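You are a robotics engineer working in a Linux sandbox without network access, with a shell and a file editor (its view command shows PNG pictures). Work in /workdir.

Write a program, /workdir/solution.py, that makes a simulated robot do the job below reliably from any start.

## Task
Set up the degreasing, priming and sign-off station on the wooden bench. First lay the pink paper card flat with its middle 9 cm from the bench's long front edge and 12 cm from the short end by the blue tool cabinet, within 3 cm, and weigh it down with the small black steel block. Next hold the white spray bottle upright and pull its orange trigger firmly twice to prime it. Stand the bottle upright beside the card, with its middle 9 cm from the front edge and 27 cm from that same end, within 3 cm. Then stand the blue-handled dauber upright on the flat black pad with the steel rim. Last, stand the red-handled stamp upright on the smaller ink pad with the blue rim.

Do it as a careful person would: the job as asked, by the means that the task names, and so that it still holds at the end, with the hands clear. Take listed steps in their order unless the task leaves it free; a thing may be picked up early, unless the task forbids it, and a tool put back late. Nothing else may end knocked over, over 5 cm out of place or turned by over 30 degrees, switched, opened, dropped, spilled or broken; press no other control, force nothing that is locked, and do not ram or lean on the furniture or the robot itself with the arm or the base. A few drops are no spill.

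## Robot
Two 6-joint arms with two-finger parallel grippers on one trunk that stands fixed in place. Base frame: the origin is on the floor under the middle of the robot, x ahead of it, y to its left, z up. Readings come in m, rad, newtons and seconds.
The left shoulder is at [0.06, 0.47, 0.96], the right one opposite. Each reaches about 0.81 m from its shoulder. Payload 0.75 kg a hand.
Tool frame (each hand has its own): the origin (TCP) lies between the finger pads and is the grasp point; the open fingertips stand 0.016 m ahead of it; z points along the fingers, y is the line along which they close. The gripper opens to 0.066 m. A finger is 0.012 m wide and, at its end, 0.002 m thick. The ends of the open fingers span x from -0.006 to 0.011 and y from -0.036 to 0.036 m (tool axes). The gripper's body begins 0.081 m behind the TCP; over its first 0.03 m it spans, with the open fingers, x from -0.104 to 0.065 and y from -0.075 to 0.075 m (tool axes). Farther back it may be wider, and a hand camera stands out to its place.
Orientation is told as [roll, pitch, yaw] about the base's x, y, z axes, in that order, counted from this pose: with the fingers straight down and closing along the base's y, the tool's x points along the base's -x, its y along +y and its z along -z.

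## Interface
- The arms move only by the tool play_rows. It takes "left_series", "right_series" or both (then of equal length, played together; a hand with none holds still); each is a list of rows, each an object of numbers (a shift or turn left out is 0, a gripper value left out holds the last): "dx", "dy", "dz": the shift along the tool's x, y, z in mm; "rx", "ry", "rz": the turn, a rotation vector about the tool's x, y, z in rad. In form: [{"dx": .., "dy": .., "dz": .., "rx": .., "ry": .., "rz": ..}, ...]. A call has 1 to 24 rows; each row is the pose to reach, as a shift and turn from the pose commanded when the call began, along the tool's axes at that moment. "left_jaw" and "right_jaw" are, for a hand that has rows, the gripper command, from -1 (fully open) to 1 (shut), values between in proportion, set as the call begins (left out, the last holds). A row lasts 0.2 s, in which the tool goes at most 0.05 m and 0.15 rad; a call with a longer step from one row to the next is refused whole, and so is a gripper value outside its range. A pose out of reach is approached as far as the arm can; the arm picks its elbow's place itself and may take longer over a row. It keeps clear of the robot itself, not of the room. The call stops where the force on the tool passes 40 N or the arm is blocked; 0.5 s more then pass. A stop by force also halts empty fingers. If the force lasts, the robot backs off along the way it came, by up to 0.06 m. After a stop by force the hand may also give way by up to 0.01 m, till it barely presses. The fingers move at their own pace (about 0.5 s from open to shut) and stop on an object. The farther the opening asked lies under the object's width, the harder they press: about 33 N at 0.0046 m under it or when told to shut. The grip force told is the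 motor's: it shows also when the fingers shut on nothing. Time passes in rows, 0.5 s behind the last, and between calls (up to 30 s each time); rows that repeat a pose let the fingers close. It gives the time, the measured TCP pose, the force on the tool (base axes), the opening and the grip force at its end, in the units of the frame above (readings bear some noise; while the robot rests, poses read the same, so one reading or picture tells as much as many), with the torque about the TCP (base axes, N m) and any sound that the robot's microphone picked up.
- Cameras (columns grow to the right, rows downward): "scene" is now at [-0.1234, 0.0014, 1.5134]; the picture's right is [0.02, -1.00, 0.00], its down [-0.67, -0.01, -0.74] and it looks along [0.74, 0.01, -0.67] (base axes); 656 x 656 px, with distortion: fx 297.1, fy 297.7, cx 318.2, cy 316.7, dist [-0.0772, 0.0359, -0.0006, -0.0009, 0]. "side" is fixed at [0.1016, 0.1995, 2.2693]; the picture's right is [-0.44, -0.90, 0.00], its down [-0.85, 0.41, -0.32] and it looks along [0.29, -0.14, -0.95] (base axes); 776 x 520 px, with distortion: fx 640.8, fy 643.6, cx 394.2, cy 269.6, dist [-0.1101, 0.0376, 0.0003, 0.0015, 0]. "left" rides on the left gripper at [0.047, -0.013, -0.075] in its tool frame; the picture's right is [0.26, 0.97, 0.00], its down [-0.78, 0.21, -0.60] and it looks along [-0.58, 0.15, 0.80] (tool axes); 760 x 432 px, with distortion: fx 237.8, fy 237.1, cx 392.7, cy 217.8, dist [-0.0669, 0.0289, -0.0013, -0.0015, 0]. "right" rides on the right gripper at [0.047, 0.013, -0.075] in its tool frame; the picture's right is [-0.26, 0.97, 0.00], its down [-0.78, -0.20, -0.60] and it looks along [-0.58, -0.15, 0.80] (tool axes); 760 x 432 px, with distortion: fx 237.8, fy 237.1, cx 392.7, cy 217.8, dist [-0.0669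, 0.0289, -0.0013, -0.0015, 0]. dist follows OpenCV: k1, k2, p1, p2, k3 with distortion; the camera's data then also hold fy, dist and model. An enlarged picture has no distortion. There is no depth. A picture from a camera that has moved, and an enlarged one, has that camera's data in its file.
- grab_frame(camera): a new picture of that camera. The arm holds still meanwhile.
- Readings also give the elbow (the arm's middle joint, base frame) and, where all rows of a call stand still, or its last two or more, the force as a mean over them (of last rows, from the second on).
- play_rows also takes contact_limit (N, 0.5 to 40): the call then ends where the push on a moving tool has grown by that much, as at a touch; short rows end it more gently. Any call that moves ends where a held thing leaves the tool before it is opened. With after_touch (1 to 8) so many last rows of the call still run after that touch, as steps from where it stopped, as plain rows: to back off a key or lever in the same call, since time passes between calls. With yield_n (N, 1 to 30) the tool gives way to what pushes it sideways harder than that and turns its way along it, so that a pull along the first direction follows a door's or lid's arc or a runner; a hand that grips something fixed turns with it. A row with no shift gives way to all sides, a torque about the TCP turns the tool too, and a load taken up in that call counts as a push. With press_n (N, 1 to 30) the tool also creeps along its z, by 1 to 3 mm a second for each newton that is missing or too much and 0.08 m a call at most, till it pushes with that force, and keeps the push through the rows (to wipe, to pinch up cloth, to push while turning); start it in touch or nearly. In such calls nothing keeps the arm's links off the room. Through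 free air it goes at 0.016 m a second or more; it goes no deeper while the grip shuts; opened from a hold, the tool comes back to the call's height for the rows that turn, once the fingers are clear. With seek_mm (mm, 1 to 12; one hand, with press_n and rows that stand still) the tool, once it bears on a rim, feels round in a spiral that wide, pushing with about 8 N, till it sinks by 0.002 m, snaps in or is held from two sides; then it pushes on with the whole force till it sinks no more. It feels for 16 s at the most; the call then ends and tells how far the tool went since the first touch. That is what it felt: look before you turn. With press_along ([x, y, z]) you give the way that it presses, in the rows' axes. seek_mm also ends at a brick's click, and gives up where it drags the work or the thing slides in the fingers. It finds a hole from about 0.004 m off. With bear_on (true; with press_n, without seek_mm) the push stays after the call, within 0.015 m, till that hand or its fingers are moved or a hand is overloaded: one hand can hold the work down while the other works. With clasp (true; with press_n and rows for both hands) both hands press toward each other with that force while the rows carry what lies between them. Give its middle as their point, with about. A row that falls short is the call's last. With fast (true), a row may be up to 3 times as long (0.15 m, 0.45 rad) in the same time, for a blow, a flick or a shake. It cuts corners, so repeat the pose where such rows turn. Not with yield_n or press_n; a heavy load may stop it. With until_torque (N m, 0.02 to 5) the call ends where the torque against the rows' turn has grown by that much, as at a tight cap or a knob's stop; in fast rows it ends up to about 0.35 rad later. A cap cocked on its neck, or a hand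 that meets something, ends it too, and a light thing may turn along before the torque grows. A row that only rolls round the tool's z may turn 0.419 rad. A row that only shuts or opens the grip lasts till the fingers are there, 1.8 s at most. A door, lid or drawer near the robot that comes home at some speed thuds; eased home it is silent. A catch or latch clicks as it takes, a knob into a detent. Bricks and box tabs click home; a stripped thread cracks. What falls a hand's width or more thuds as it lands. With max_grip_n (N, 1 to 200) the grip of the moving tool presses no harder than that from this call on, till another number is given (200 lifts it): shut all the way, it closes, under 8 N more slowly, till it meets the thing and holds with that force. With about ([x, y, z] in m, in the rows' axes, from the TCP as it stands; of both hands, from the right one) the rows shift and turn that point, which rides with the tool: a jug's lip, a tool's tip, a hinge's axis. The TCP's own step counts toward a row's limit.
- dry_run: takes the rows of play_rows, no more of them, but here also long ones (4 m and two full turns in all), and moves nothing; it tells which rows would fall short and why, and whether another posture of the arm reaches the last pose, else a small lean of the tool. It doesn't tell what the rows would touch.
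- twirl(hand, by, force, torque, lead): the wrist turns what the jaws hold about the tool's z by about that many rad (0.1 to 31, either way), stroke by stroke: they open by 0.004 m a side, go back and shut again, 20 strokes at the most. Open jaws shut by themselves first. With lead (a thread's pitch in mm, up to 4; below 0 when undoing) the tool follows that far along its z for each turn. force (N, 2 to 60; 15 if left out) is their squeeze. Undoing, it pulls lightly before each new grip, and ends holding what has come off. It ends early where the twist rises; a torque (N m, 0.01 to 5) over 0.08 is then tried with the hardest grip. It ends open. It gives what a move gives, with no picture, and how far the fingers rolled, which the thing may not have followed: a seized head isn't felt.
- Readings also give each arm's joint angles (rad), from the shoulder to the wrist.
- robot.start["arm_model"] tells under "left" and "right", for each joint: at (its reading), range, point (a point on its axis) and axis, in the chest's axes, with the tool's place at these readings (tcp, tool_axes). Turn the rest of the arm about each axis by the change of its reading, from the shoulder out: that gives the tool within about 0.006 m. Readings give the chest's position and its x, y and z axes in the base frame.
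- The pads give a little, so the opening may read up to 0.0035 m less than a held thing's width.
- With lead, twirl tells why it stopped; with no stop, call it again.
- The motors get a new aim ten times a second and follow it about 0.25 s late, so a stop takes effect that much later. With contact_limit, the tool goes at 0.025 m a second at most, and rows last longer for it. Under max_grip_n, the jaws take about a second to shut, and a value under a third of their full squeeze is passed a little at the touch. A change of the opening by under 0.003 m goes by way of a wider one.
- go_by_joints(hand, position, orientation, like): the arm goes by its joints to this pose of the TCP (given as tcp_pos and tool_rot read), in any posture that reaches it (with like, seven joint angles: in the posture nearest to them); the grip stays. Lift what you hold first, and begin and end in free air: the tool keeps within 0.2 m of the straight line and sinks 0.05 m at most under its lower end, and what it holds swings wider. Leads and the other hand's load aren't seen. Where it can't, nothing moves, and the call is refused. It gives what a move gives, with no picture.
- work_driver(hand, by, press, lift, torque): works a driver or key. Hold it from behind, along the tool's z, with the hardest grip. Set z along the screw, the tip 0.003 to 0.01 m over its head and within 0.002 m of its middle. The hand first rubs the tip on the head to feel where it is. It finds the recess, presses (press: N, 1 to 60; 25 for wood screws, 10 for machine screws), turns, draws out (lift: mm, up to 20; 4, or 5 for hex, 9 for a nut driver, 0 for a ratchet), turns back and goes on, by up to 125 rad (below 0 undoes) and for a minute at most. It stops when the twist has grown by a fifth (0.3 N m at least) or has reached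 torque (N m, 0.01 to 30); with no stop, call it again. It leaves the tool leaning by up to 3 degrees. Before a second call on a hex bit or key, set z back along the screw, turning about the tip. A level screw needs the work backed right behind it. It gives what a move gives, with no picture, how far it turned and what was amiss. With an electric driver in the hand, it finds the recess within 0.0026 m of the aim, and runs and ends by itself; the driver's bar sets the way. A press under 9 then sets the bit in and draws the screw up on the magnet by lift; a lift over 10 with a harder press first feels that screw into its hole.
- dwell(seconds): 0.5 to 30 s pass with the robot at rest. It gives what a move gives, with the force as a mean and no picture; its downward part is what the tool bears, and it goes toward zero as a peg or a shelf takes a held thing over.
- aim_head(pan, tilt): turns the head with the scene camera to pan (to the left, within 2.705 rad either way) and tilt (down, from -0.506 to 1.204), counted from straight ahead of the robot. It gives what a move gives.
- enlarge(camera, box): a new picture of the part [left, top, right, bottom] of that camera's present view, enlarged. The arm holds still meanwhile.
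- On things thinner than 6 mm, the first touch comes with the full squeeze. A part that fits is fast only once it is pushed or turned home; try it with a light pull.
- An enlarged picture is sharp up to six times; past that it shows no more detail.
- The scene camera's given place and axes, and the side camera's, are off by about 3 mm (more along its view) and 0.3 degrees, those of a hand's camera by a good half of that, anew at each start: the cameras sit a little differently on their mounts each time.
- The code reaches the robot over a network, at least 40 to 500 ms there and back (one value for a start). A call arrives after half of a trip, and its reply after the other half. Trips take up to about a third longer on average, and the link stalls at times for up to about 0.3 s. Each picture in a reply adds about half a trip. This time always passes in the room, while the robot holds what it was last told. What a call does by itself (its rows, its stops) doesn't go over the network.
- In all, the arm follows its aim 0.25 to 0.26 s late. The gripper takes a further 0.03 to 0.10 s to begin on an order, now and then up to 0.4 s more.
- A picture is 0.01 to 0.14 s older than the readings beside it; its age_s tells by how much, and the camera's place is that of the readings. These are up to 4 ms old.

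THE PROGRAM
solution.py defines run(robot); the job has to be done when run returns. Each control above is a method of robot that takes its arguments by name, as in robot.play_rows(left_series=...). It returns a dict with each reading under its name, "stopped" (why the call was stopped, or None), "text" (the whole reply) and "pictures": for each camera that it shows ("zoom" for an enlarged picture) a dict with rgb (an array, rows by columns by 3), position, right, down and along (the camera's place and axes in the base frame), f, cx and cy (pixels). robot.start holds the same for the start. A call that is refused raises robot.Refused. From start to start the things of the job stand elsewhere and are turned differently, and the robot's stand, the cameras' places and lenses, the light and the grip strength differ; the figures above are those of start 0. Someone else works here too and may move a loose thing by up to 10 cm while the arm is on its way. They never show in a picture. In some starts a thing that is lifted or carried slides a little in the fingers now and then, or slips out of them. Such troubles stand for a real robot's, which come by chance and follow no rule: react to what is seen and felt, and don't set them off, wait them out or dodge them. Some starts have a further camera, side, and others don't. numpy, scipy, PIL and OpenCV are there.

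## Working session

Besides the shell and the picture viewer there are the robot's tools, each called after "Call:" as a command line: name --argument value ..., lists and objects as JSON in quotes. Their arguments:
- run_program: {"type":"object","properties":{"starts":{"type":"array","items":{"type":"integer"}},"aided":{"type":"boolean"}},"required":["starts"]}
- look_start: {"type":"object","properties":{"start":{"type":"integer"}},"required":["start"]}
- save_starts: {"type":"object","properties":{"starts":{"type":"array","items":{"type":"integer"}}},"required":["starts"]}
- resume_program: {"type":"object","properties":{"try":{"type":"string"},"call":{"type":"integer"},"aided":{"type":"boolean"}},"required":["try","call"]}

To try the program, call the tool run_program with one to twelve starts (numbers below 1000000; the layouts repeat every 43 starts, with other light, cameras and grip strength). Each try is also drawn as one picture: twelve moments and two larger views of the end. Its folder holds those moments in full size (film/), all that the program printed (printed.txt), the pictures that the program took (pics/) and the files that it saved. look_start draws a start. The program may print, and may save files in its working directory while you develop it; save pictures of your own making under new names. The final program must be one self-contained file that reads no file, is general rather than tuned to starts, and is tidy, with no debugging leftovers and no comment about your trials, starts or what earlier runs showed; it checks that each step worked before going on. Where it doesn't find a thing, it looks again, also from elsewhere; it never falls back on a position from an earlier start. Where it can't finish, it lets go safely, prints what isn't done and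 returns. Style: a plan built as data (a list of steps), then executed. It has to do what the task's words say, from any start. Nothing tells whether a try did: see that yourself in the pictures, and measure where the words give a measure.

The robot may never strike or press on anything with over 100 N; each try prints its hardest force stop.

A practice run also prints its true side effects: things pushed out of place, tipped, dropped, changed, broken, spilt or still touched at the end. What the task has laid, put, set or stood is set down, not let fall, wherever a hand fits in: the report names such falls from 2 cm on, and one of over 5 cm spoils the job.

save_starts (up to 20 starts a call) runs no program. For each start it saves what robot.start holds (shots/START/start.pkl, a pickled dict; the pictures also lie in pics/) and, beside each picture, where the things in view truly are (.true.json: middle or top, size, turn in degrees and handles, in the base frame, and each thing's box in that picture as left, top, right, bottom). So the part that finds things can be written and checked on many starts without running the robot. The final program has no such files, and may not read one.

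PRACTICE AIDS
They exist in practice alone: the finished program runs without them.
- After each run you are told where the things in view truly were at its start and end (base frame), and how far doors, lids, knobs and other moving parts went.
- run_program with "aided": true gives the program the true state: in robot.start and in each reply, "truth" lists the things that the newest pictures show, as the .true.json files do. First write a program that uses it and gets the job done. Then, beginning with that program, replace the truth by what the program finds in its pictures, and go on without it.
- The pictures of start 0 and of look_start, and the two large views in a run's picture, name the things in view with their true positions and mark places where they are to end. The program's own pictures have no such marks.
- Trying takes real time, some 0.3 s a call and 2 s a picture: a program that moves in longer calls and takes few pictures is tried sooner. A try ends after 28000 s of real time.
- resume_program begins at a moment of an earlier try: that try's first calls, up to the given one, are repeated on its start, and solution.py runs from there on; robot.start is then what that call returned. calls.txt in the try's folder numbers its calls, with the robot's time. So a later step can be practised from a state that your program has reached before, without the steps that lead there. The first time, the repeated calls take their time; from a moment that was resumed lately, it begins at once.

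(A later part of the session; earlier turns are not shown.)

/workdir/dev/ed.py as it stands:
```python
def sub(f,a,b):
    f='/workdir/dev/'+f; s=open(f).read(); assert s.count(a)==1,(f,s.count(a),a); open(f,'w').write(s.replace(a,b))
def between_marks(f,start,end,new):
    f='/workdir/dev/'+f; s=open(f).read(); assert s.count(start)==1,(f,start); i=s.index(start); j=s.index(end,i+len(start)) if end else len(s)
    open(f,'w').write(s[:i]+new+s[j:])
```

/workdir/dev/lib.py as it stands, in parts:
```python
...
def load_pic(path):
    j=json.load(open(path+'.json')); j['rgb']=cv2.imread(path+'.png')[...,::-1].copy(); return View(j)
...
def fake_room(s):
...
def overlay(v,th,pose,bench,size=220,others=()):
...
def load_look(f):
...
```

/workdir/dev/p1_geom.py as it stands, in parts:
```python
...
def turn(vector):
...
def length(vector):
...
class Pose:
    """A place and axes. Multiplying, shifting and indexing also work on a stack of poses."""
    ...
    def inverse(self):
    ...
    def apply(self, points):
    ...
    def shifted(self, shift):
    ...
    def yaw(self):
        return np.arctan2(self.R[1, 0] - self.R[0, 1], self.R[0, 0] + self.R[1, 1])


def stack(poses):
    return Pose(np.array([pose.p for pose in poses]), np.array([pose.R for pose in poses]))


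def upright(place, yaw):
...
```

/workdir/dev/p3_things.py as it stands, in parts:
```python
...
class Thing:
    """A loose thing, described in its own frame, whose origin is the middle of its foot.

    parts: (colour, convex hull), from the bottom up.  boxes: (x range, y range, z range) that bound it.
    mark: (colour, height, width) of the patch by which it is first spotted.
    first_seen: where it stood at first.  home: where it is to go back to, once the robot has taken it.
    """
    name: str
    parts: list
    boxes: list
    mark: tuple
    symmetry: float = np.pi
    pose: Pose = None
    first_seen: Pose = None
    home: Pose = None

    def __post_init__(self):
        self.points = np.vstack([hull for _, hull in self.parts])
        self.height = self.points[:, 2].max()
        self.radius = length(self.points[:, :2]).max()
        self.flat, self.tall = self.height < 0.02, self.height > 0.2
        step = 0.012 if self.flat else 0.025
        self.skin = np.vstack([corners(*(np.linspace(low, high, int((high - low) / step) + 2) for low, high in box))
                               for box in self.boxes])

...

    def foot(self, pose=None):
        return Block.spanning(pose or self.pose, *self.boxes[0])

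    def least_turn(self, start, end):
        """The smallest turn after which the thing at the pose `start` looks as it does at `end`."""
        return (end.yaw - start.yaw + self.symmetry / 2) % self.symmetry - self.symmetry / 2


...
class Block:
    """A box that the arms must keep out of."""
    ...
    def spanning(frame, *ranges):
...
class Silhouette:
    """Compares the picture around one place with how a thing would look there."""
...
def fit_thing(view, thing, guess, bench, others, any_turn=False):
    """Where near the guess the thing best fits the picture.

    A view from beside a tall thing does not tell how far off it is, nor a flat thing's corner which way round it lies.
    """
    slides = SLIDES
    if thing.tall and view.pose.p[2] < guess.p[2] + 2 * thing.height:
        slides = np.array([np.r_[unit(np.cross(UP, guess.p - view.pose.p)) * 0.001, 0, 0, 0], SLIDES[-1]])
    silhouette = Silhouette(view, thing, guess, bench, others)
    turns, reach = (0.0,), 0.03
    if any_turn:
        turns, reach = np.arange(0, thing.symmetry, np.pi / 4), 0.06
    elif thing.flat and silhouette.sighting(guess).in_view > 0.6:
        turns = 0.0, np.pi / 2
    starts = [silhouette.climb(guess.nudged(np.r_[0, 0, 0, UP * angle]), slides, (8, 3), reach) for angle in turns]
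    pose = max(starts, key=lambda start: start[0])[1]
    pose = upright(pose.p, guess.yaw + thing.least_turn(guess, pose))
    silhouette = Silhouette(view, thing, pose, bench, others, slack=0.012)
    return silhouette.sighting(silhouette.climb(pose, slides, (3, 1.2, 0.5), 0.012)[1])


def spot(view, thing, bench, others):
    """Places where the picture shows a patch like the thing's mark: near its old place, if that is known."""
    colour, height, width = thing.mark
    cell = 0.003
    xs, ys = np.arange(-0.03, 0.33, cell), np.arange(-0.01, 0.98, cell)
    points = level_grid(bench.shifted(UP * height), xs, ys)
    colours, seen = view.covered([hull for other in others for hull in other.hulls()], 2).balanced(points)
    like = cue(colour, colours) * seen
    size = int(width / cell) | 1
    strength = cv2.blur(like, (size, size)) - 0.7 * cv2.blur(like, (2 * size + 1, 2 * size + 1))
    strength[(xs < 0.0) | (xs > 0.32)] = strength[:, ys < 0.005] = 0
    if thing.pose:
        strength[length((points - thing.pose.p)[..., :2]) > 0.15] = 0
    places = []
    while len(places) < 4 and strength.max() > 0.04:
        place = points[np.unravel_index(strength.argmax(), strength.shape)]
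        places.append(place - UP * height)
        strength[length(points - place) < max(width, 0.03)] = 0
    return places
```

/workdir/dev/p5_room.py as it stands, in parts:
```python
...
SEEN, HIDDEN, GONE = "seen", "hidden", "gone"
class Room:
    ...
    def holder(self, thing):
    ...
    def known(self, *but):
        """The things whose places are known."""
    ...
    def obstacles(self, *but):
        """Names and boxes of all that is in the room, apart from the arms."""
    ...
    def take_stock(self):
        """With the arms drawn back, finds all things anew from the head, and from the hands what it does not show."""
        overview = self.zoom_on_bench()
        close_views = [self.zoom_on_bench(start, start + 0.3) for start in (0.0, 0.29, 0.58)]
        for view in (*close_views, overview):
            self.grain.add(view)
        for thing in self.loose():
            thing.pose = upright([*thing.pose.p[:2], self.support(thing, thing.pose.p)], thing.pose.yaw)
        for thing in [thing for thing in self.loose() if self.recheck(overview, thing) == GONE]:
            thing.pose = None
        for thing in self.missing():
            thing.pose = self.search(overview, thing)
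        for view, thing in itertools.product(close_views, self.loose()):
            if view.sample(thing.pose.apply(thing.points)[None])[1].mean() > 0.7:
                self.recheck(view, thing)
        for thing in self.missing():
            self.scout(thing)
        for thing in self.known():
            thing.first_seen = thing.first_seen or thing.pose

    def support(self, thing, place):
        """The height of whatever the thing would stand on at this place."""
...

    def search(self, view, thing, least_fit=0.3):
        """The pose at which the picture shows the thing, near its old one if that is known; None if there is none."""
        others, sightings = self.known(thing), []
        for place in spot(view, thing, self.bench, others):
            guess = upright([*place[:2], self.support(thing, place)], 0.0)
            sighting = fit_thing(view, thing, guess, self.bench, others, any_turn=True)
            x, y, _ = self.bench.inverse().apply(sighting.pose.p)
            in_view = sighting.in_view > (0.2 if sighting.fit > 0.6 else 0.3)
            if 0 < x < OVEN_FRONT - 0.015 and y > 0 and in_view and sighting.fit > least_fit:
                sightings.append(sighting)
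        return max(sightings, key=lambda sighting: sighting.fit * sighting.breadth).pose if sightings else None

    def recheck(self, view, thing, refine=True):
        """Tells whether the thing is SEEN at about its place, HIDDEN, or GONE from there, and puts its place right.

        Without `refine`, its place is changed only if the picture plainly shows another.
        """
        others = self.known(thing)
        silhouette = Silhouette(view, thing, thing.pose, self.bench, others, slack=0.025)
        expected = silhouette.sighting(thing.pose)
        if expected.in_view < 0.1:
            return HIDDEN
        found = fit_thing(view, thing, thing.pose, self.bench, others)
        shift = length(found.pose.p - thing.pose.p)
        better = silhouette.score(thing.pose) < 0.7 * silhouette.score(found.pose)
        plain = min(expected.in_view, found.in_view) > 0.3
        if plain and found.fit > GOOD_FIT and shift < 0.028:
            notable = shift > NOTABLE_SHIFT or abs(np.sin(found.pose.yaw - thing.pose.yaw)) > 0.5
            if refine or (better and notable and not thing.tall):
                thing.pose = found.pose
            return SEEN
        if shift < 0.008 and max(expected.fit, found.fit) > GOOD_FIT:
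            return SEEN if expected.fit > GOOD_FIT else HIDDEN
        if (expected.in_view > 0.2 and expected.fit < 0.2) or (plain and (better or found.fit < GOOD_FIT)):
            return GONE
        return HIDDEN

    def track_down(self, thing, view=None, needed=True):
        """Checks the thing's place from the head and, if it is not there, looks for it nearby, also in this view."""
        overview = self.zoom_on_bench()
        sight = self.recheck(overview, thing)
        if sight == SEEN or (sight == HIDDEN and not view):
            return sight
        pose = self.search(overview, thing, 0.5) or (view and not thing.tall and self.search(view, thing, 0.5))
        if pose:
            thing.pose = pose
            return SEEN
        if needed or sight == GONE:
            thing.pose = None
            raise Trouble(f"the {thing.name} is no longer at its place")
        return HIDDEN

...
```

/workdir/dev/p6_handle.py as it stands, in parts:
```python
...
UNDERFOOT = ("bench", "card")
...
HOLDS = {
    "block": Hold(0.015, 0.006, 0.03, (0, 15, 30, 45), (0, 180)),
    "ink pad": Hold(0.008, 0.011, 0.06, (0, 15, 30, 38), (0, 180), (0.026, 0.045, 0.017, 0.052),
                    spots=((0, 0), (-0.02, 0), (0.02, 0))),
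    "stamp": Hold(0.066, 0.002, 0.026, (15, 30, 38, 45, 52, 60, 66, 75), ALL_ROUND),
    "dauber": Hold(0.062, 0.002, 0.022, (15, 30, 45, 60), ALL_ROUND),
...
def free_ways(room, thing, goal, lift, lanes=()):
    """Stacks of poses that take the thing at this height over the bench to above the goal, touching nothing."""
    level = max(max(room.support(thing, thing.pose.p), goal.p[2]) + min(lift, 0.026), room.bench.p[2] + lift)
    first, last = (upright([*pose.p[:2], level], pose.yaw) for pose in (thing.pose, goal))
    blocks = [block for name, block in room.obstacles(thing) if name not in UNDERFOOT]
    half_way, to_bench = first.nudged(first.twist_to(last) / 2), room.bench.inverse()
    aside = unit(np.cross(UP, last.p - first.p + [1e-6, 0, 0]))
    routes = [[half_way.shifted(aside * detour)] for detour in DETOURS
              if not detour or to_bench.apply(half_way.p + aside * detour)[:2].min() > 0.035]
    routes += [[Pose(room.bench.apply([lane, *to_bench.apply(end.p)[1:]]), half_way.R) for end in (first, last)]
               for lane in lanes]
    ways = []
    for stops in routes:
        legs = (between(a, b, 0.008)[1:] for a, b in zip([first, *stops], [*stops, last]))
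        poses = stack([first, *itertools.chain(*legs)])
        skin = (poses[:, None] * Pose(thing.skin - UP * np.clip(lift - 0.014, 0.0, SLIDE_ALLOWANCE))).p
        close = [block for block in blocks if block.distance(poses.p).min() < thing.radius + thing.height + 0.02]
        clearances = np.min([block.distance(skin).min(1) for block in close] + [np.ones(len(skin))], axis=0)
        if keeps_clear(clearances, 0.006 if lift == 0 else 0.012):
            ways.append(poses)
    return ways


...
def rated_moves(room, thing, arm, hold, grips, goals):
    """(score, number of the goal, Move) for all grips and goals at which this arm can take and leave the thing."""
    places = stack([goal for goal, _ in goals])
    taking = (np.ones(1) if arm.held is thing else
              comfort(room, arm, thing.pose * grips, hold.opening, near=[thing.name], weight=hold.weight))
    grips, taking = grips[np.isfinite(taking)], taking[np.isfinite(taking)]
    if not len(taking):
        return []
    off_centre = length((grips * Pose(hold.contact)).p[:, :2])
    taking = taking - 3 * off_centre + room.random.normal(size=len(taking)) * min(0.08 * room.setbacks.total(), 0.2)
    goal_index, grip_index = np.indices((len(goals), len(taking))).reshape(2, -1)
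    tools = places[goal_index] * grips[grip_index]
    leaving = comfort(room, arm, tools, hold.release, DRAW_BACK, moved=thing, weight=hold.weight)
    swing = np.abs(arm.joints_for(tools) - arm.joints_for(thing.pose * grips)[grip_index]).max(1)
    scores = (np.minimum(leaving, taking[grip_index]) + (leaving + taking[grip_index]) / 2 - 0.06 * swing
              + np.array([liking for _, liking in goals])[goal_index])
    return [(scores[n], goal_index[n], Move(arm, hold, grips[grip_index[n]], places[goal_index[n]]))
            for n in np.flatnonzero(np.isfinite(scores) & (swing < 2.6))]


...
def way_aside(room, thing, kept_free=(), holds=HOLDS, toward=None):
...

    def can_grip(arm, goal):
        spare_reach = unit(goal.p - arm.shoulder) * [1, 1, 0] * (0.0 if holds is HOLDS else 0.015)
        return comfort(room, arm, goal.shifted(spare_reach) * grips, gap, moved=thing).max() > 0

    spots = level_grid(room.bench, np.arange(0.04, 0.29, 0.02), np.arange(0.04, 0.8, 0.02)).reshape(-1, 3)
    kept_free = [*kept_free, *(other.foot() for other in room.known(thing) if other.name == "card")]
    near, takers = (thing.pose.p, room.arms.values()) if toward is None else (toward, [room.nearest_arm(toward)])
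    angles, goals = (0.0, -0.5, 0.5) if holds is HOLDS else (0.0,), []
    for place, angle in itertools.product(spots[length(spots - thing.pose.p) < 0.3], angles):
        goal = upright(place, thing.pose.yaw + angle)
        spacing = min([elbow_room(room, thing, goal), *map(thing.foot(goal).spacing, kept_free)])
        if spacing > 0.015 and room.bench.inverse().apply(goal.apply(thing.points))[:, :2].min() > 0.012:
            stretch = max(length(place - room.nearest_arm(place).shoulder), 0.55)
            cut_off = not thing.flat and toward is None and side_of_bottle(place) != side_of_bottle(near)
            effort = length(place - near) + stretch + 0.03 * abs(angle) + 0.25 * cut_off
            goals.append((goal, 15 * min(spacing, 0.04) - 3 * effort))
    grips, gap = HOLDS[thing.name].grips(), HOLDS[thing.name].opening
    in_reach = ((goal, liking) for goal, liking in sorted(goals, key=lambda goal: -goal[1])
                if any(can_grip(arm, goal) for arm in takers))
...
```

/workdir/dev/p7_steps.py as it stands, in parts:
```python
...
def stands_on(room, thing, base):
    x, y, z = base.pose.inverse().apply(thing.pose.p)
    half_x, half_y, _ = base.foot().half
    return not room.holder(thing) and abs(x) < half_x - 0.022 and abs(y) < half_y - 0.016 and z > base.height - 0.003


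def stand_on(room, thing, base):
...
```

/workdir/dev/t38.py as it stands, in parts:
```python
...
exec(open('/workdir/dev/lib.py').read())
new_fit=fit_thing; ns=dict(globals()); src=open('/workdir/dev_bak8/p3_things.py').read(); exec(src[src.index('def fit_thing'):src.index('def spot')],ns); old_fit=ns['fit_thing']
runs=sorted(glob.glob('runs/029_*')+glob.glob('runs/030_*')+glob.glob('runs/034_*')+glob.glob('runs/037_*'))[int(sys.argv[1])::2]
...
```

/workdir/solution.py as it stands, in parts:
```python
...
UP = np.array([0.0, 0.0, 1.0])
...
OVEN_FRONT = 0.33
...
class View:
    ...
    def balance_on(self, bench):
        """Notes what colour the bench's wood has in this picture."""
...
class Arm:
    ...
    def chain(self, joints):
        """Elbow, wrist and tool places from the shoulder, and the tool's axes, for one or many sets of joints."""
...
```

Call:
run_program --starts '[0,1,7,10]' --aided true

```text
start 0: the program ran to its end; ended at 487 s after 185 calls; force stops 0; side effects: stamp tipped; picture: runs/044_start0/film.png
truly, at the start (base frame, m): index card middle [0.465, -0.085, 0.901], turned 180.0 degrees; fitting bench top top [0.73, 0.85, 0.9], turned -90.0 degrees; setting block middle [0.451, -0.327, 0.912], turned 18.0 degrees; spray bottle middle [0.418, 0.055, 1.035], turned 90.0 degrees; spray bottle trigger middle [0.418, 0.019, 1.125], turned to -0.0 degrees (shut 0.0, open 20.0); primer dauber middle [0.421, 0.372, 0.942], turned 98.0 degrees; primer pad middle [0.513, 0.131, 0.909], turned -98.0 degrees; rubber stamp middle [0.581, -0.167, 0.939], turned 151.0 degrees; ink pad middle [0.597, -0.247, 0.907], turned 176.0 degrees
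truly, at the end (base frame, m): index card middle [0.465, -0.085, 0.901], turned 180.0 degrees; fitting bench top top [0.73, 0.85, 0.9], turned -90.0 degrees; setting block middle [0.451, -0.327, 0.912], turned 18.0 degrees; spray bottle middle [0.418, 0.055, 1.035], turned 90.0 degrees; spray bottle trigger middle [0.418, 0.019, 1.125], turned to -0.0 degrees (shut 0.0, open 20.0); primer dauber middle [0.421, 0.372, 0.942], turned 98.0 degrees; primer pad middle [0.513, 0.131, 0.909], turned -98.0 degrees; rubber stamp middle [0.474, -0.242, 0.915], turned 156.0 degrees; ink pad middle [0.597, -0.247, 0.907], turned 176.0 degrees; plastic cup middle [0.5, 0.56, 0.95], turned 180.0 degrees; kitchen scale tare button middle [0.464, 0.725, 0.919], slid to -0.0 (shut 0.0, open 0.002); kitchen scale middle [0.55, 0.78, 0.909], turned -90.0 degrees; adhesive nozzle middle [0.64, 0.505, 0.93], turned 180.0 degrees
truly, parts that move: spray bottle trigger turns from 0 (shut) to 20 (open) degrees: -0 at the start, -0 to -0 on the way, -0 at the end; kitchen scale tare button slides from 0 (shut) to 2 (open) mm: -0 at the start, -0 to -0 on the way, -0 at the end; warming oven heat dial turns from 0 (shut) to 270 (open) degrees: -0 at the start, -0 to -0 on the way, -0 at the end; warming oven door turns from 0 (shut) to 110 (open) degrees: 0 at the start, 0 to 0 on the way, 0 at the end; right fitting bench drawer slides from 0 (shut) to 465 (open) mm: 0 at the start, 0 to 0 on the way, 0 at the end
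Setback: the stamp slipped out of the hand.
Setback: the stamp is no longer at its place.
Setback: the stamp is no longer at its place.
Planning anew: the stamp is not where it was.
Setback: the stamp is no longer at its place.
Setback: the stamp is no longer at its place.
Stopping: there were too many setbacks.
Not done: test: tip; stand the stamp on the ink pad.

start 1: the program ran to its end; ended at 324 s after 165 calls; force stops 0; side effects: stamp tipped; picture: runs/044_start1/film.png
truly, at the start (base frame, m): index card middle [0.453, -0.12, 0.901], turned 180.0 degrees; fitting bench top top [0.73, 0.8, 0.9], turned -90.0 degrees; setting block middle [0.468, -0.384, 0.912], turned 99.0 degrees; spray bottle middle [0.42, 0.026, 1.035], turned 90.0 degrees; spray bottle trigger middle [0.42, -0.01, 1.125], turned to -0.0 degrees (shut 0.0, open 20.0); primer dauber middle [0.415, 0.284, 0.942], turned -39.0 degrees; primer pad middle [0.425, 0.164, 0.909], turned 166.0 degrees; rubber stamp middle [0.541, -0.332, 0.939], turned -132.0 degrees; ink pad middle [0.641, -0.298, 0.907], turned 49.0 degrees; plastic cup middle [0.5, 0.51, 0.95], turned 180.0 degrees; kitchen scale tare button middle [0.464, 0.675, 0.919], slid to -0.0 (shut 0.0, open 0.002); adhesive nozzle middle [0.64, 0.455, 0.93], turned 180.0 degrees; adhesive nozzle middle [0.67, 0.535, 0.93], turned 180.0 degrees; kitchen scale middle [0.55, 0.73, 0.909], turned -90.0 degrees; sponge middle [0.7, 0.35, 0.916]; adhesive nozzle middle [0.745, 0.48, 0.93], turned 180.0 degrees
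truly, at the end (base frame, m): index card middle [0.453, -0.12, 0.901], turned 180.0 degrees; fitting bench top top [0.73, 0.8, 0.9], turned -90.0 degrees; setting block middle [0.468, -0.384, 0.912], turned 99.0 degrees; spray bottle middle [0.42, 0.026, 1.035], turned 90.0 degrees; spray bottle trigger middle [0.42, -0.01, 1.125], turned to -0.0 degrees (shut 0.0, open 20.0); primer dauber middle [0.415, 0.284, 0.942], turned -39.0 degrees; primer pad middle [0.425, 0.164, 0.909], turned 166.0 degrees; rubber stamp middle [0.569, -0.274, 0.915], turned -141.0 degrees; ink pad middle [0.645, -0.302, 0.907], turned 54.0 degrees; plastic cup middle [0.5, 0.51, 0.95], turned 180.0 degrees; kitchen scale tare button middle [0.464, 0.675, 0.919], slid to -0.0 (shut 0.0, open 0.002); kitchen scale middle [0.55, 0.73, 0.909], turned -90.0 degrees; adhesive nozzle middle [0.64, 0.455, 0.93], turned 180.0 degrees
truly, parts that move: spray bottle trigger turns from 0 (shut) to 20 (open) degrees: -0 at the start, -0 to -0 on the way, -0 at the end; kitchen scale tare button slides from 0 (shut) to 2 (open) mm: -0 at the start, -0 to -0 on the way, -0 at the end; warming oven door turns from 0 (shut) to 110 (open) degrees: 0 at the start, 0 to 0 on the way, 0 at the end; warming oven heat dial turns from 0 (shut) to 270 (open) degrees: -0 at the start, -0 to -0 on the way, -0 at the end; right fitting bench drawer slides from 0 (shut) to 465 (open) mm: 0 at the start, 0 to 0 on the way, 0 at the end
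Setback: the stamp slipped out of the hand.
Planning anew: the stamp is not where it was.
Planning anew: the stamp is not where it was.
Planning anew: the stamp is not where it was.
Setback: the grip on the stamp failed.
Setback: the grip on the stamp failed.
Setback: the stamp is no longer at its place.
Setback: the grip on the stamp failed.
Planning anew: the stamp is not where it was.
Setback: the stamp is no longer at its place.
Planning anew: the stamp is not where it was.
Planning anew: the stamp is not where it was.
Planning anew: the stamp is not where it was.
Setback: the stamp is no longer at its place.
Planning anew: the stamp is not where it was.
Setback: the stamp is no longer at its place.
Stopping: there were too many setbacks.
Not done: test: tip; stand the stamp on the ink pad.

start 7: the program ran to its end; ended at 403 s after 151 calls; force stops 0; side effects: stamp tipped; picture: runs/044_start7/film.png
truly, at the start (base frame, m): index card middle [0.44, -0.139, 0.901], turned 180.0 degrees; fitting bench top top [0.73, 0.85, 0.9], turned -90.0 degrees; setting block middle [0.465, -0.337, 0.912], turned -4.0 degrees; spray bottle middle [0.485, 0.002, 1.035], turned 90.0 degrees; spray bottle trigger middle [0.485, -0.034, 1.125], turned to -0.0 degrees (shut 0.0, open 20.0); primer dauber middle [0.511, 0.341, 0.942], turned -62.0 degrees; primer pad middle [0.49, 0.165, 0.909], turned -59.0 degrees; rubber stamp middle [0.618, -0.246, 0.939], turned -27.0 degrees; ink pad middle [0.636, -0.077, 0.907], turned -23.0 degrees; warming oven door middle [0.711, -0.134, 1.215], turned to 0.0 degrees (shut 0.0, open 110.0); warming oven heat dial middle [0.694, -0.24, 0.972], turned to -0.0 degrees (shut 0.0, open 270.0)
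truly, at the end (base frame, m): index card middle [0.44, -0.139, 0.901], turned 180.0 degrees; fitting bench top top [0.73, 0.85, 0.9], turned -90.0 degrees; setting block middle [0.465, -0.337, 0.912], turned -4.0 degrees; spray bottle middle [0.485, 0.002, 1.035], turned 90.0 degrees; spray bottle trigger middle [0.485, -0.034, 1.125], turned to -0.0 degrees (shut 0.0, open 20.0); primer dauber middle [0.511, 0.341, 0.942], turned -62.0 degrees; primer pad middle [0.49, 0.165, 0.909], turned -59.0 degrees; rubber stamp middle [0.566, -0.176, 0.915], turned -39.0 degrees; ink pad middle [0.636, -0.077, 0.907], turned -23.0 degrees; plastic cup middle [0.5, 0.56, 0.95], turned 180.0 degrees; kitchen scale tare button middle [0.464, 0.725, 0.919], slid to -0.0 (shut 0.0, open 0.002); adhesive nozzle middle [0.64, 0.505, 0.93], turned 180.0 degrees; kitchen scale middle [0.55, 0.78, 0.909], turned -90.0 degrees
truly, parts that move: spray bottle trigger turns from 0 (shut) to 20 (open) degrees: -0 at the start, -0 to -0 on the way, -0 at the end; warming oven door turns from 0 (shut) to 110 (open) degrees: 0 at the start, 0 to 0 on the way, 0 at the end; warming oven heat dial turns from 0 (shut) to 270 (open) degrees: -0 at the start, -0 to -0 on the way, -0 at the end; kitchen scale tare button slides from 0 (shut) to 2 (open) mm: -0 at the start, -0 to -0 on the way, -0 at the end; right fitting bench drawer slides from 0 (shut) to 465 (open) mm: 0 at the start, 0 to 0 on the way, 0 at the end
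Setback: the stamp slipped out of the hand.
Setback: the stamp was not found.
Setback: the stamp was not found.
Setback: the stamp was not found.
Setback: the stamp was not found.
Stopping: there were too many setbacks.
Not done: test: tip; stand the stamp on the ink pad.

start 10: the program ran to its end; ended at 381 s after 146 calls; force stops 0; side effects: stamp tipped; picture: runs/044_start10/film.png
truly, at the start (base frame, m): index card middle [0.434, -0.118, 0.901], turned 180.0 degrees; fitting bench top top [0.73, 0.85, 0.9], turned -90.0 degrees; setting block middle [0.452, -0.328, 0.912], turned 0.0 degrees; spray bottle middle [0.459, -0.001, 1.035], turned 90.0 degrees; spray bottle trigger middle [0.459, -0.037, 1.125], turned to -0.0 degrees (shut 0.0, open 20.0); primer dauber middle [0.548, 0.402, 0.942], turned 69.0 degrees; primer pad middle [0.432, 0.185, 0.909], turned -53.0 degrees; rubber stamp middle [0.48, -0.215, 0.939], turned 24.0 degrees; ink pad middle [0.614, -0.239, 0.907], turned 4.0 degrees
truly, at the end (base frame, m): index card middle [0.434, -0.118, 0.901], turned 180.0 degrees; fitting bench top top [0.73, 0.85, 0.9], turned -90.0 degrees; setting block middle [0.452, -0.328, 0.912], turned 0.0 degrees; spray bottle middle [0.459, -0.001, 1.035], turned 90.0 degrees; spray bottle trigger middle [0.459, -0.037, 1.125], turned to -0.0 degrees (shut 0.0, open 20.0); primer dauber middle [0.548, 0.402, 0.942], turned 69.0 degrees; primer pad middle [0.432, 0.185, 0.909], turned -53.0 degrees; rubber stamp middle [0.471, -0.217, 0.915], turned 32.0 degrees; ink pad middle [0.614, -0.239, 0.907], turned 4.0 degrees; plastic cup middle [0.5, 0.56, 0.95], turned 180.0 degrees; adhesive nozzle middle [0.64, 0.505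, 0.93], turned 180.0 degrees; kitchen scale middle [0.55, 0.78, 0.909], turned -90.0 degrees
truly, parts that move: spray bottle trigger turns from 0 (shut) to 20 (open) degrees: -0 at the start, -0 to -0 on the way, -0 at the end; kitchen scale tare button slides from 0 (shut) to 2 (open) mm: -0 at the start, -0 to -0 on the way, -0 at the end; warming oven heat dial turns from 0 (shut) to 270 (open) degrees: -0 at the start, -0 to -0 on the way, -0 at the end; warming oven door turns from 0 (shut) to 110 (open) degrees: 0 at the start, 0 to 0 on the way, 0 at the end; right fitting bench drawer slides from 0 (shut) to 465 (open) mm: 0 at the start, 0 to 0 on the way, 0 at the end
Setback: the stamp slipped out of the hand.
Setback: the stamp was not found.
Setback: the stamp was not found.
Setback: the stamp was not found.
Setback: the stamp was not found.
Stopping: there were too many setbacks.
Not done: test: tip; stand the stamp on the ink pad.
```

```bash
cd /workdir; cp /tmp/clean_041.py solution.py; mkdir -p dev_bak10; cp dev/p[0-9]_*.py dev_bak10/; cut -c1-3 /tmp/mc_c.txt | sort | uniq -c; grep "{\|BAD" /tmp/mc_c.txt | cut -c1-300; python3 - <<'EOF'
exec(open('dev/ed.py').read())
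f='p3_things.py'
sub(f,'''    first_seen: where it stood at first.  home: where it is to go back to, once the robot has taken it.
''','''    first_seen: where it stood at first.  home: where it is to go back to, once the robot has taken it.
    toppled: its pose when it lies on its long side, with its mark over the origin.
''')
sub(f,'''        self.flat, self.tall = self.height < 0.02, self.height > 0.2
''','''        self.flat, self.tall, self.slender = self.height < 0.02, self.height > 0.2, 0.05 < self.height < 0.2
        self.toppled = Pose(np.array([0.0, self.mark[1], self.boxes[0][1][1]]), turn([np.pi / 2, 0, 0]))
''')
sub(f,'''    def foot(self, pose=None):
        return Block.spanning(pose or self.pose, *self.boxes[0])
''','''    def foot(self, pose=None):
        """An upright box round the part that rests on the bench."""
        pose, (across, (_, half_width), _) = pose or self.pose, self.boxes[0]
        if pose.on_side:
            return Block.spanning(upright(pose.p, pose.yaw), across, (-self.height, 0.0), (-half_width, half_width))
        return Block.spanning(pose, *self.boxes[0])
''')
sub(f,'''    pose = upright(pose.p, guess.yaw + thing.least_turn(guess, pose))
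''','''    if not guess.on_side:
        pose = upright(pose.p, guess.yaw + thing.least_turn(guess, pose))
''')
sub(f,'''def spot(view, thing, bench, others):
    """Places where the picture shows a patch like the thing's mark: near its old place, if that is known."""
    colour, height, width = thing.mark
    cell = 0.003
''','''def spot(view, thing, bench, others, on_side):
    """Places where the picture shows a patch like the thing's mark: near its old place, if that is known."""
    colour, height, width = thing.mark
    cell, height = 0.003, thing.toppled.p[2] if on_side else height
''')
sub('p1_geom.py','''        return np.arctan2(self.R[1, 0] - self.R[0, 1], self.R[0, 0] + self.R[1, 1])
''','''        return np.arctan2(self.R[1, 0] - self.R[0, 1], self.R[0, 0] + self.R[1, 1])

    @property
    def on_side(self):
        return self.R[2, 2] < 0.7
''')
f='p5_room.py'
sub(f,'''            thing.pose = upright([*thing.pose.p[:2], self.support(thing, thing.pose.p)], thing.pose.yaw)
        for thing in [''','''            place = thing.pose.apply(UP * thing.mark[1] * thing.pose.on_side)
            thing.pose = self.resting(thing, place, thing.pose.yaw, thing.pose.on_side)
        for thing in [''')
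between_marks(f,'    def search(self','    def recheck(','''    def resting(self, thing, place, yaw, on_side=False):
        """The pose in which the thing stands at this place, or lies with its mark there."""
        pose = upright([*place[:2], self.support(thing, place)], yaw)
        return pose * thing.toppled if on_side else pose

    def may_have_toppled(self, thing):
        return thing.slender and bool(self.setbacks)

    def search(self, view, thing, least_fit=0.3):
        """The pose at which the picture shows the thing, near its old one if that is known; None if there is none."""
        others, sightings = self.known(thing), []
        guesses = [self.resting(thing, place, 0.0) for place in spot(view, thing, self.bench, others, False)]
        if self.may_have_toppled(thing):
            guesses += [self.resting(thing, place, yaw, True) for place in spot(view, thing, self.bench, others, True)
                        for yaw in np.arange(12) * np.pi / 6]
        for guess in guesses:
            sighting = fit_thing(view, thing, guess, self.bench, others, any_turn=not guess.on_side)
            x, y, _ = self.bench.inverse().apply(sighting.pose.p)
            in_view = sighting.in_view > (0.2 if sighting.fit > 0.6 else 0.3)
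            if 0 < x < OVEN_FRONT - 0.015 and y > 0 and in_view and sighting.fit > least_fit:
                sightings.append(sighting)
        return max(sightings, key=lambda sighting: sighting.fit * sighting.breadth).pose if sightings else None

''')
sub(f,'''        """Checks the thing's place from the head and, if it is not there, looks for it nearby, also in this view."""
''','''        """Checks the thing's place from the head and, if it is not there, looks for it nearby, also in this view.

        From the head a thing that lies may look as if it stood, so for that the view from the hand comes first.
        """
        if view and self.may_have_toppled(thing) and (pose := self.search(view, thing, 0.5)):
            thing.pose = pose
            return SEEN
''')
f='p6_handle.py'
sub(f,'''    """Stacks of poses that take the thing at this height over the bench to above the goal, touching nothing."""
''','''    """Stacks of poses that take the thing at this height over the bench to above the goal, touching nothing.

    A thing that lies on its side is turned upright on the way.
    """
''')
sub(f,'''    blocks = [block for name, block in room.obstacles(thing) if name not in UNDERFOOT]
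''','''    first = Pose(first.p, thing.pose.R) if thing.pose.on_side else first
    blocks = [block for name, block in room.obstacles(thing) if name not in UNDERFOOT]
''')
sub(f,'''        poses = stack([first, *itertools.chain(*legs)])
''','''        poses = stack([first, *itertools.chain(*legs)])
        poses = poses.shifted(-UP * (poses.R[:, 2] @ thing.skin.T).min(1)[:, None])
''')
sub(f,'''    taking = (np.ones(1) if arm.held is thing else
''','''    if thing.pose.on_side and arm.held is not thing:
        grips = grips[(thing.pose * grips).R[:, 2, 2] < -0.5]
        grips = grips[np.abs((thing.pose * grips).R[:, 2, 1]) < 0.1]
    taking = (np.ones(1) if arm.held is thing else
''')
sub(f,'''    angles, goals = (0.0, -0.5, 0.5) if holds is HOLDS else (0.0,), []
''','''    angles, goals = (0.0, -0.5, 0.5) if holds is HOLDS else (0.0,), []
    if thing.pose.on_side:
        angles = np.arange(-4, 4) * np.pi / 4
''')
sub('p7_steps.py','''    x, y, z = base.pose.inverse().apply(thing.pose.p)
    half_x, half_y, _ = base.foot().half
    return not room.holder(thing) and abs(x) < half_x - 0.022 and abs(y) < half_y - 0.016 and z > base.height - 0.003
''','''    x, y, z = base.pose.inverse().apply(thing.pose.p)
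    half_x, half_y, _ = base.foot().half
    stands = not room.holder(thing) and not thing.pose.on_side
    return stands and abs(x) < half_x - 0.022 and abs(y) < half_y - 0.016 and z > base.height - 0.003
''')
EOF
cat > dev/t48.py <<'EOF'
# perception of a lying stamp, from saved looks
exec(open('/workdir/dev/lib.py').read()); tiles=[]
for run in sorted(glob.glob('runs/044_*')):
    s=int(run.split('start')[1]); room=fake_room(s); room.setbacks['x']=1; looks=sorted(glob.glob(run+'/look*.pkl'))
    last=load_look(looks[-1]); room.bench=last['bench']; tr=last['truth']['stamp']; st=room.things['stamp']
    views=[]
    z=sorted(glob.glob(run+'/pics/*_zoom.png'))[-4:-2]
    for f in z: v=load_pic(f[:-4]); v.balance_on(room.bench); views.append(('head',v))
    for f in looks[::-1]:
        d=load_look(f)
        if d['truth']['stamp'].get('tilt',0)>60 and d['side']=='right' and len(views)<5 and length(d['view'].pose.p-tr['centre'])<0.4 and length(np.array(d['truth']['stamp']['centre'])-tr['centre'])<0.004: views.append((f[-7:-4],d['view']))
    for name,v in views:
        for t in room.things.values(): t.pose=last['things'].get(t.name)
        st.pose=None; t0=time.time(); p=room.search(v,st)
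        if p is None: print(run,name,None); continue
        sg=Silhouette(v,st,p,room.bench,room.known(st)).sighting(p)
        print(run,name,'lying' if p.on_side else 'UPRIGHT',((p.apply(UP*0.039)-tr['centre'])*1000).round(),round(np.degrees(p.yaw)),tr['yaw'],'fit',round(sg.fit,2),round(sg.in_view,2),f'{time.time()-t0:.1f}s')
        tiles.append(overlay(v,st,p,room.bench,200))
tiles+=[np.zeros_like(tiles[0])]*(-len(tiles)%7)
cv2.imwrite('m.png',np.vstack([np.hstack(tiles[i:i+7]) for i in range(0,len(tiles),7)]))
EOF
python3 dev/t48.py
```

```text
     43 ok 
runs/044_start0 head lying [4. 0. 0.] -26 156.0 fit 0.69 1.0 3.6s
runs/044_start0 head None
runs/044_start0 181 lying [4. 1. 0.] -27 156.0 fit 0.66 1.0 2.9s
runs/044_start0 143 lying [4. 1. 0.] -27 156.0 fit 0.61 0.92 2.2s
runs/044_start0 140 lying [4. 0. 0.] -27 156.0 fit 0.64 1.0 1.8s
runs/044_start1 head None
runs/044_start1 head None
runs/044_start1 161 lying [ 2. -5.  0.] 37 -141.0 fit 0.73 1.0 2.6s
runs/044_start1 158 lying [ 3. -5.  0.] 37 -141.0 fit 0.76 1.0 1.7s
runs/044_start1 147 lying [ 2. -5.  0.] 37 -141.0 fit 0.74 1.0 2.8s
runs/044_start10 head lying [5. 2. 0.] -146 32.0 fit 0.72 1.0 2.8s
runs/044_start10 head lying [4. 2. 0.] -149 32.0 fit 0.71 1.0 1.8s
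runs/044_start7 head lying [1. 3. 0.] -39 -39.0 fit 0.88 1.0 4.0s
runs/044_start7 head lying [0. 2. 0.] -38 -39.0 fit 0.9 1.0 3.6s
```

View /workdir/m.png

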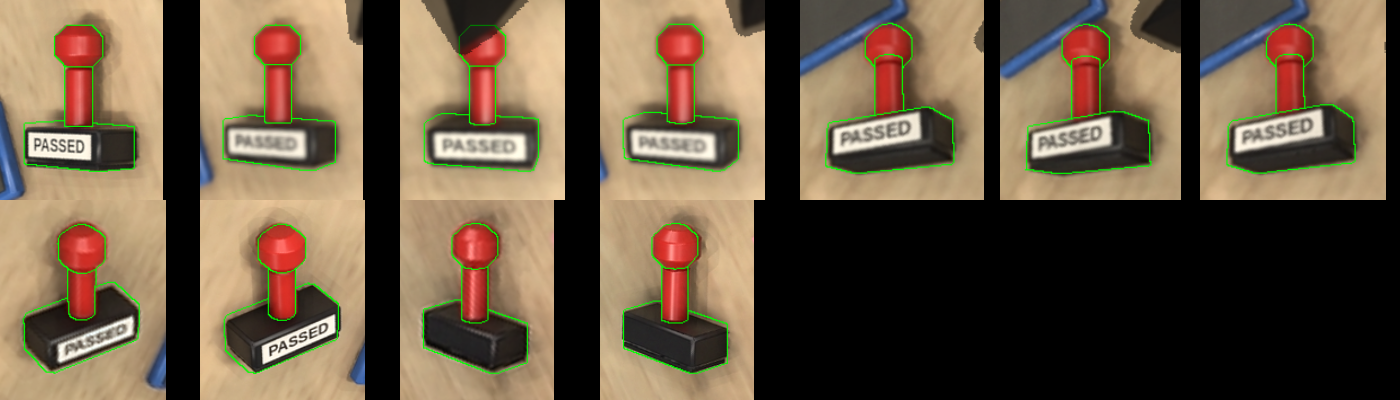

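```bash
cd /workdir; ls; md5sum solution.py /tmp/clean_041.py; wc -l dev/p[0-9]_*.py; cat dev/build.sh; for f in dev/p[0-9]_*.py; do b=$(basename $f); diff -q $f dev_bak10/$b; done
```

```text
dev
dev_bak1
dev_bak10
dev_bak2
dev_bak3
dev_bak4
dev_bak5
dev_bak6
dev_bak7
dev_bak8
dev_bak9
m.png
m_scene.png
m_side.png
pics
runs
shots
solution.py
start0
tab.py
tab2.py
7e8b144d34dfd7c5d44b1416b4f79dec  solution.py
7e8b144d34dfd7c5d44b1416b4f79dec  /tmp/clean_041.py
   40 dev/p0_head.py
   97 dev/p1_geom.py
  228 dev/p2_view.py
  271 dev/p3_things.py
  332 dev/p4_arm.py
  343 dev/p5_room.py
  415 dev/p6_handle.py
  309 dev/p7_steps.py
 2035 total
#!/bin/bash
# usage: build.sh [extra files appended after the parts]
cd /workdir; cat dev/p[0-9]_*.py "$@" > solution.py; python3 -c "import ast;ast.parse(open('solution.py').read())"
Files dev/p1_geom.py and dev_bak10/p1_geom.py differ
Files dev/p3_things.py and dev_bak10/p3_things.py differ
Files dev/p5_room.py and dev_bak10/p5_room.py differ
Files dev/p6_handle.py and dev_bak10/p6_handle.py differ
Files dev/p7_steps.py and dev_bak10/p7_steps.py differ
```

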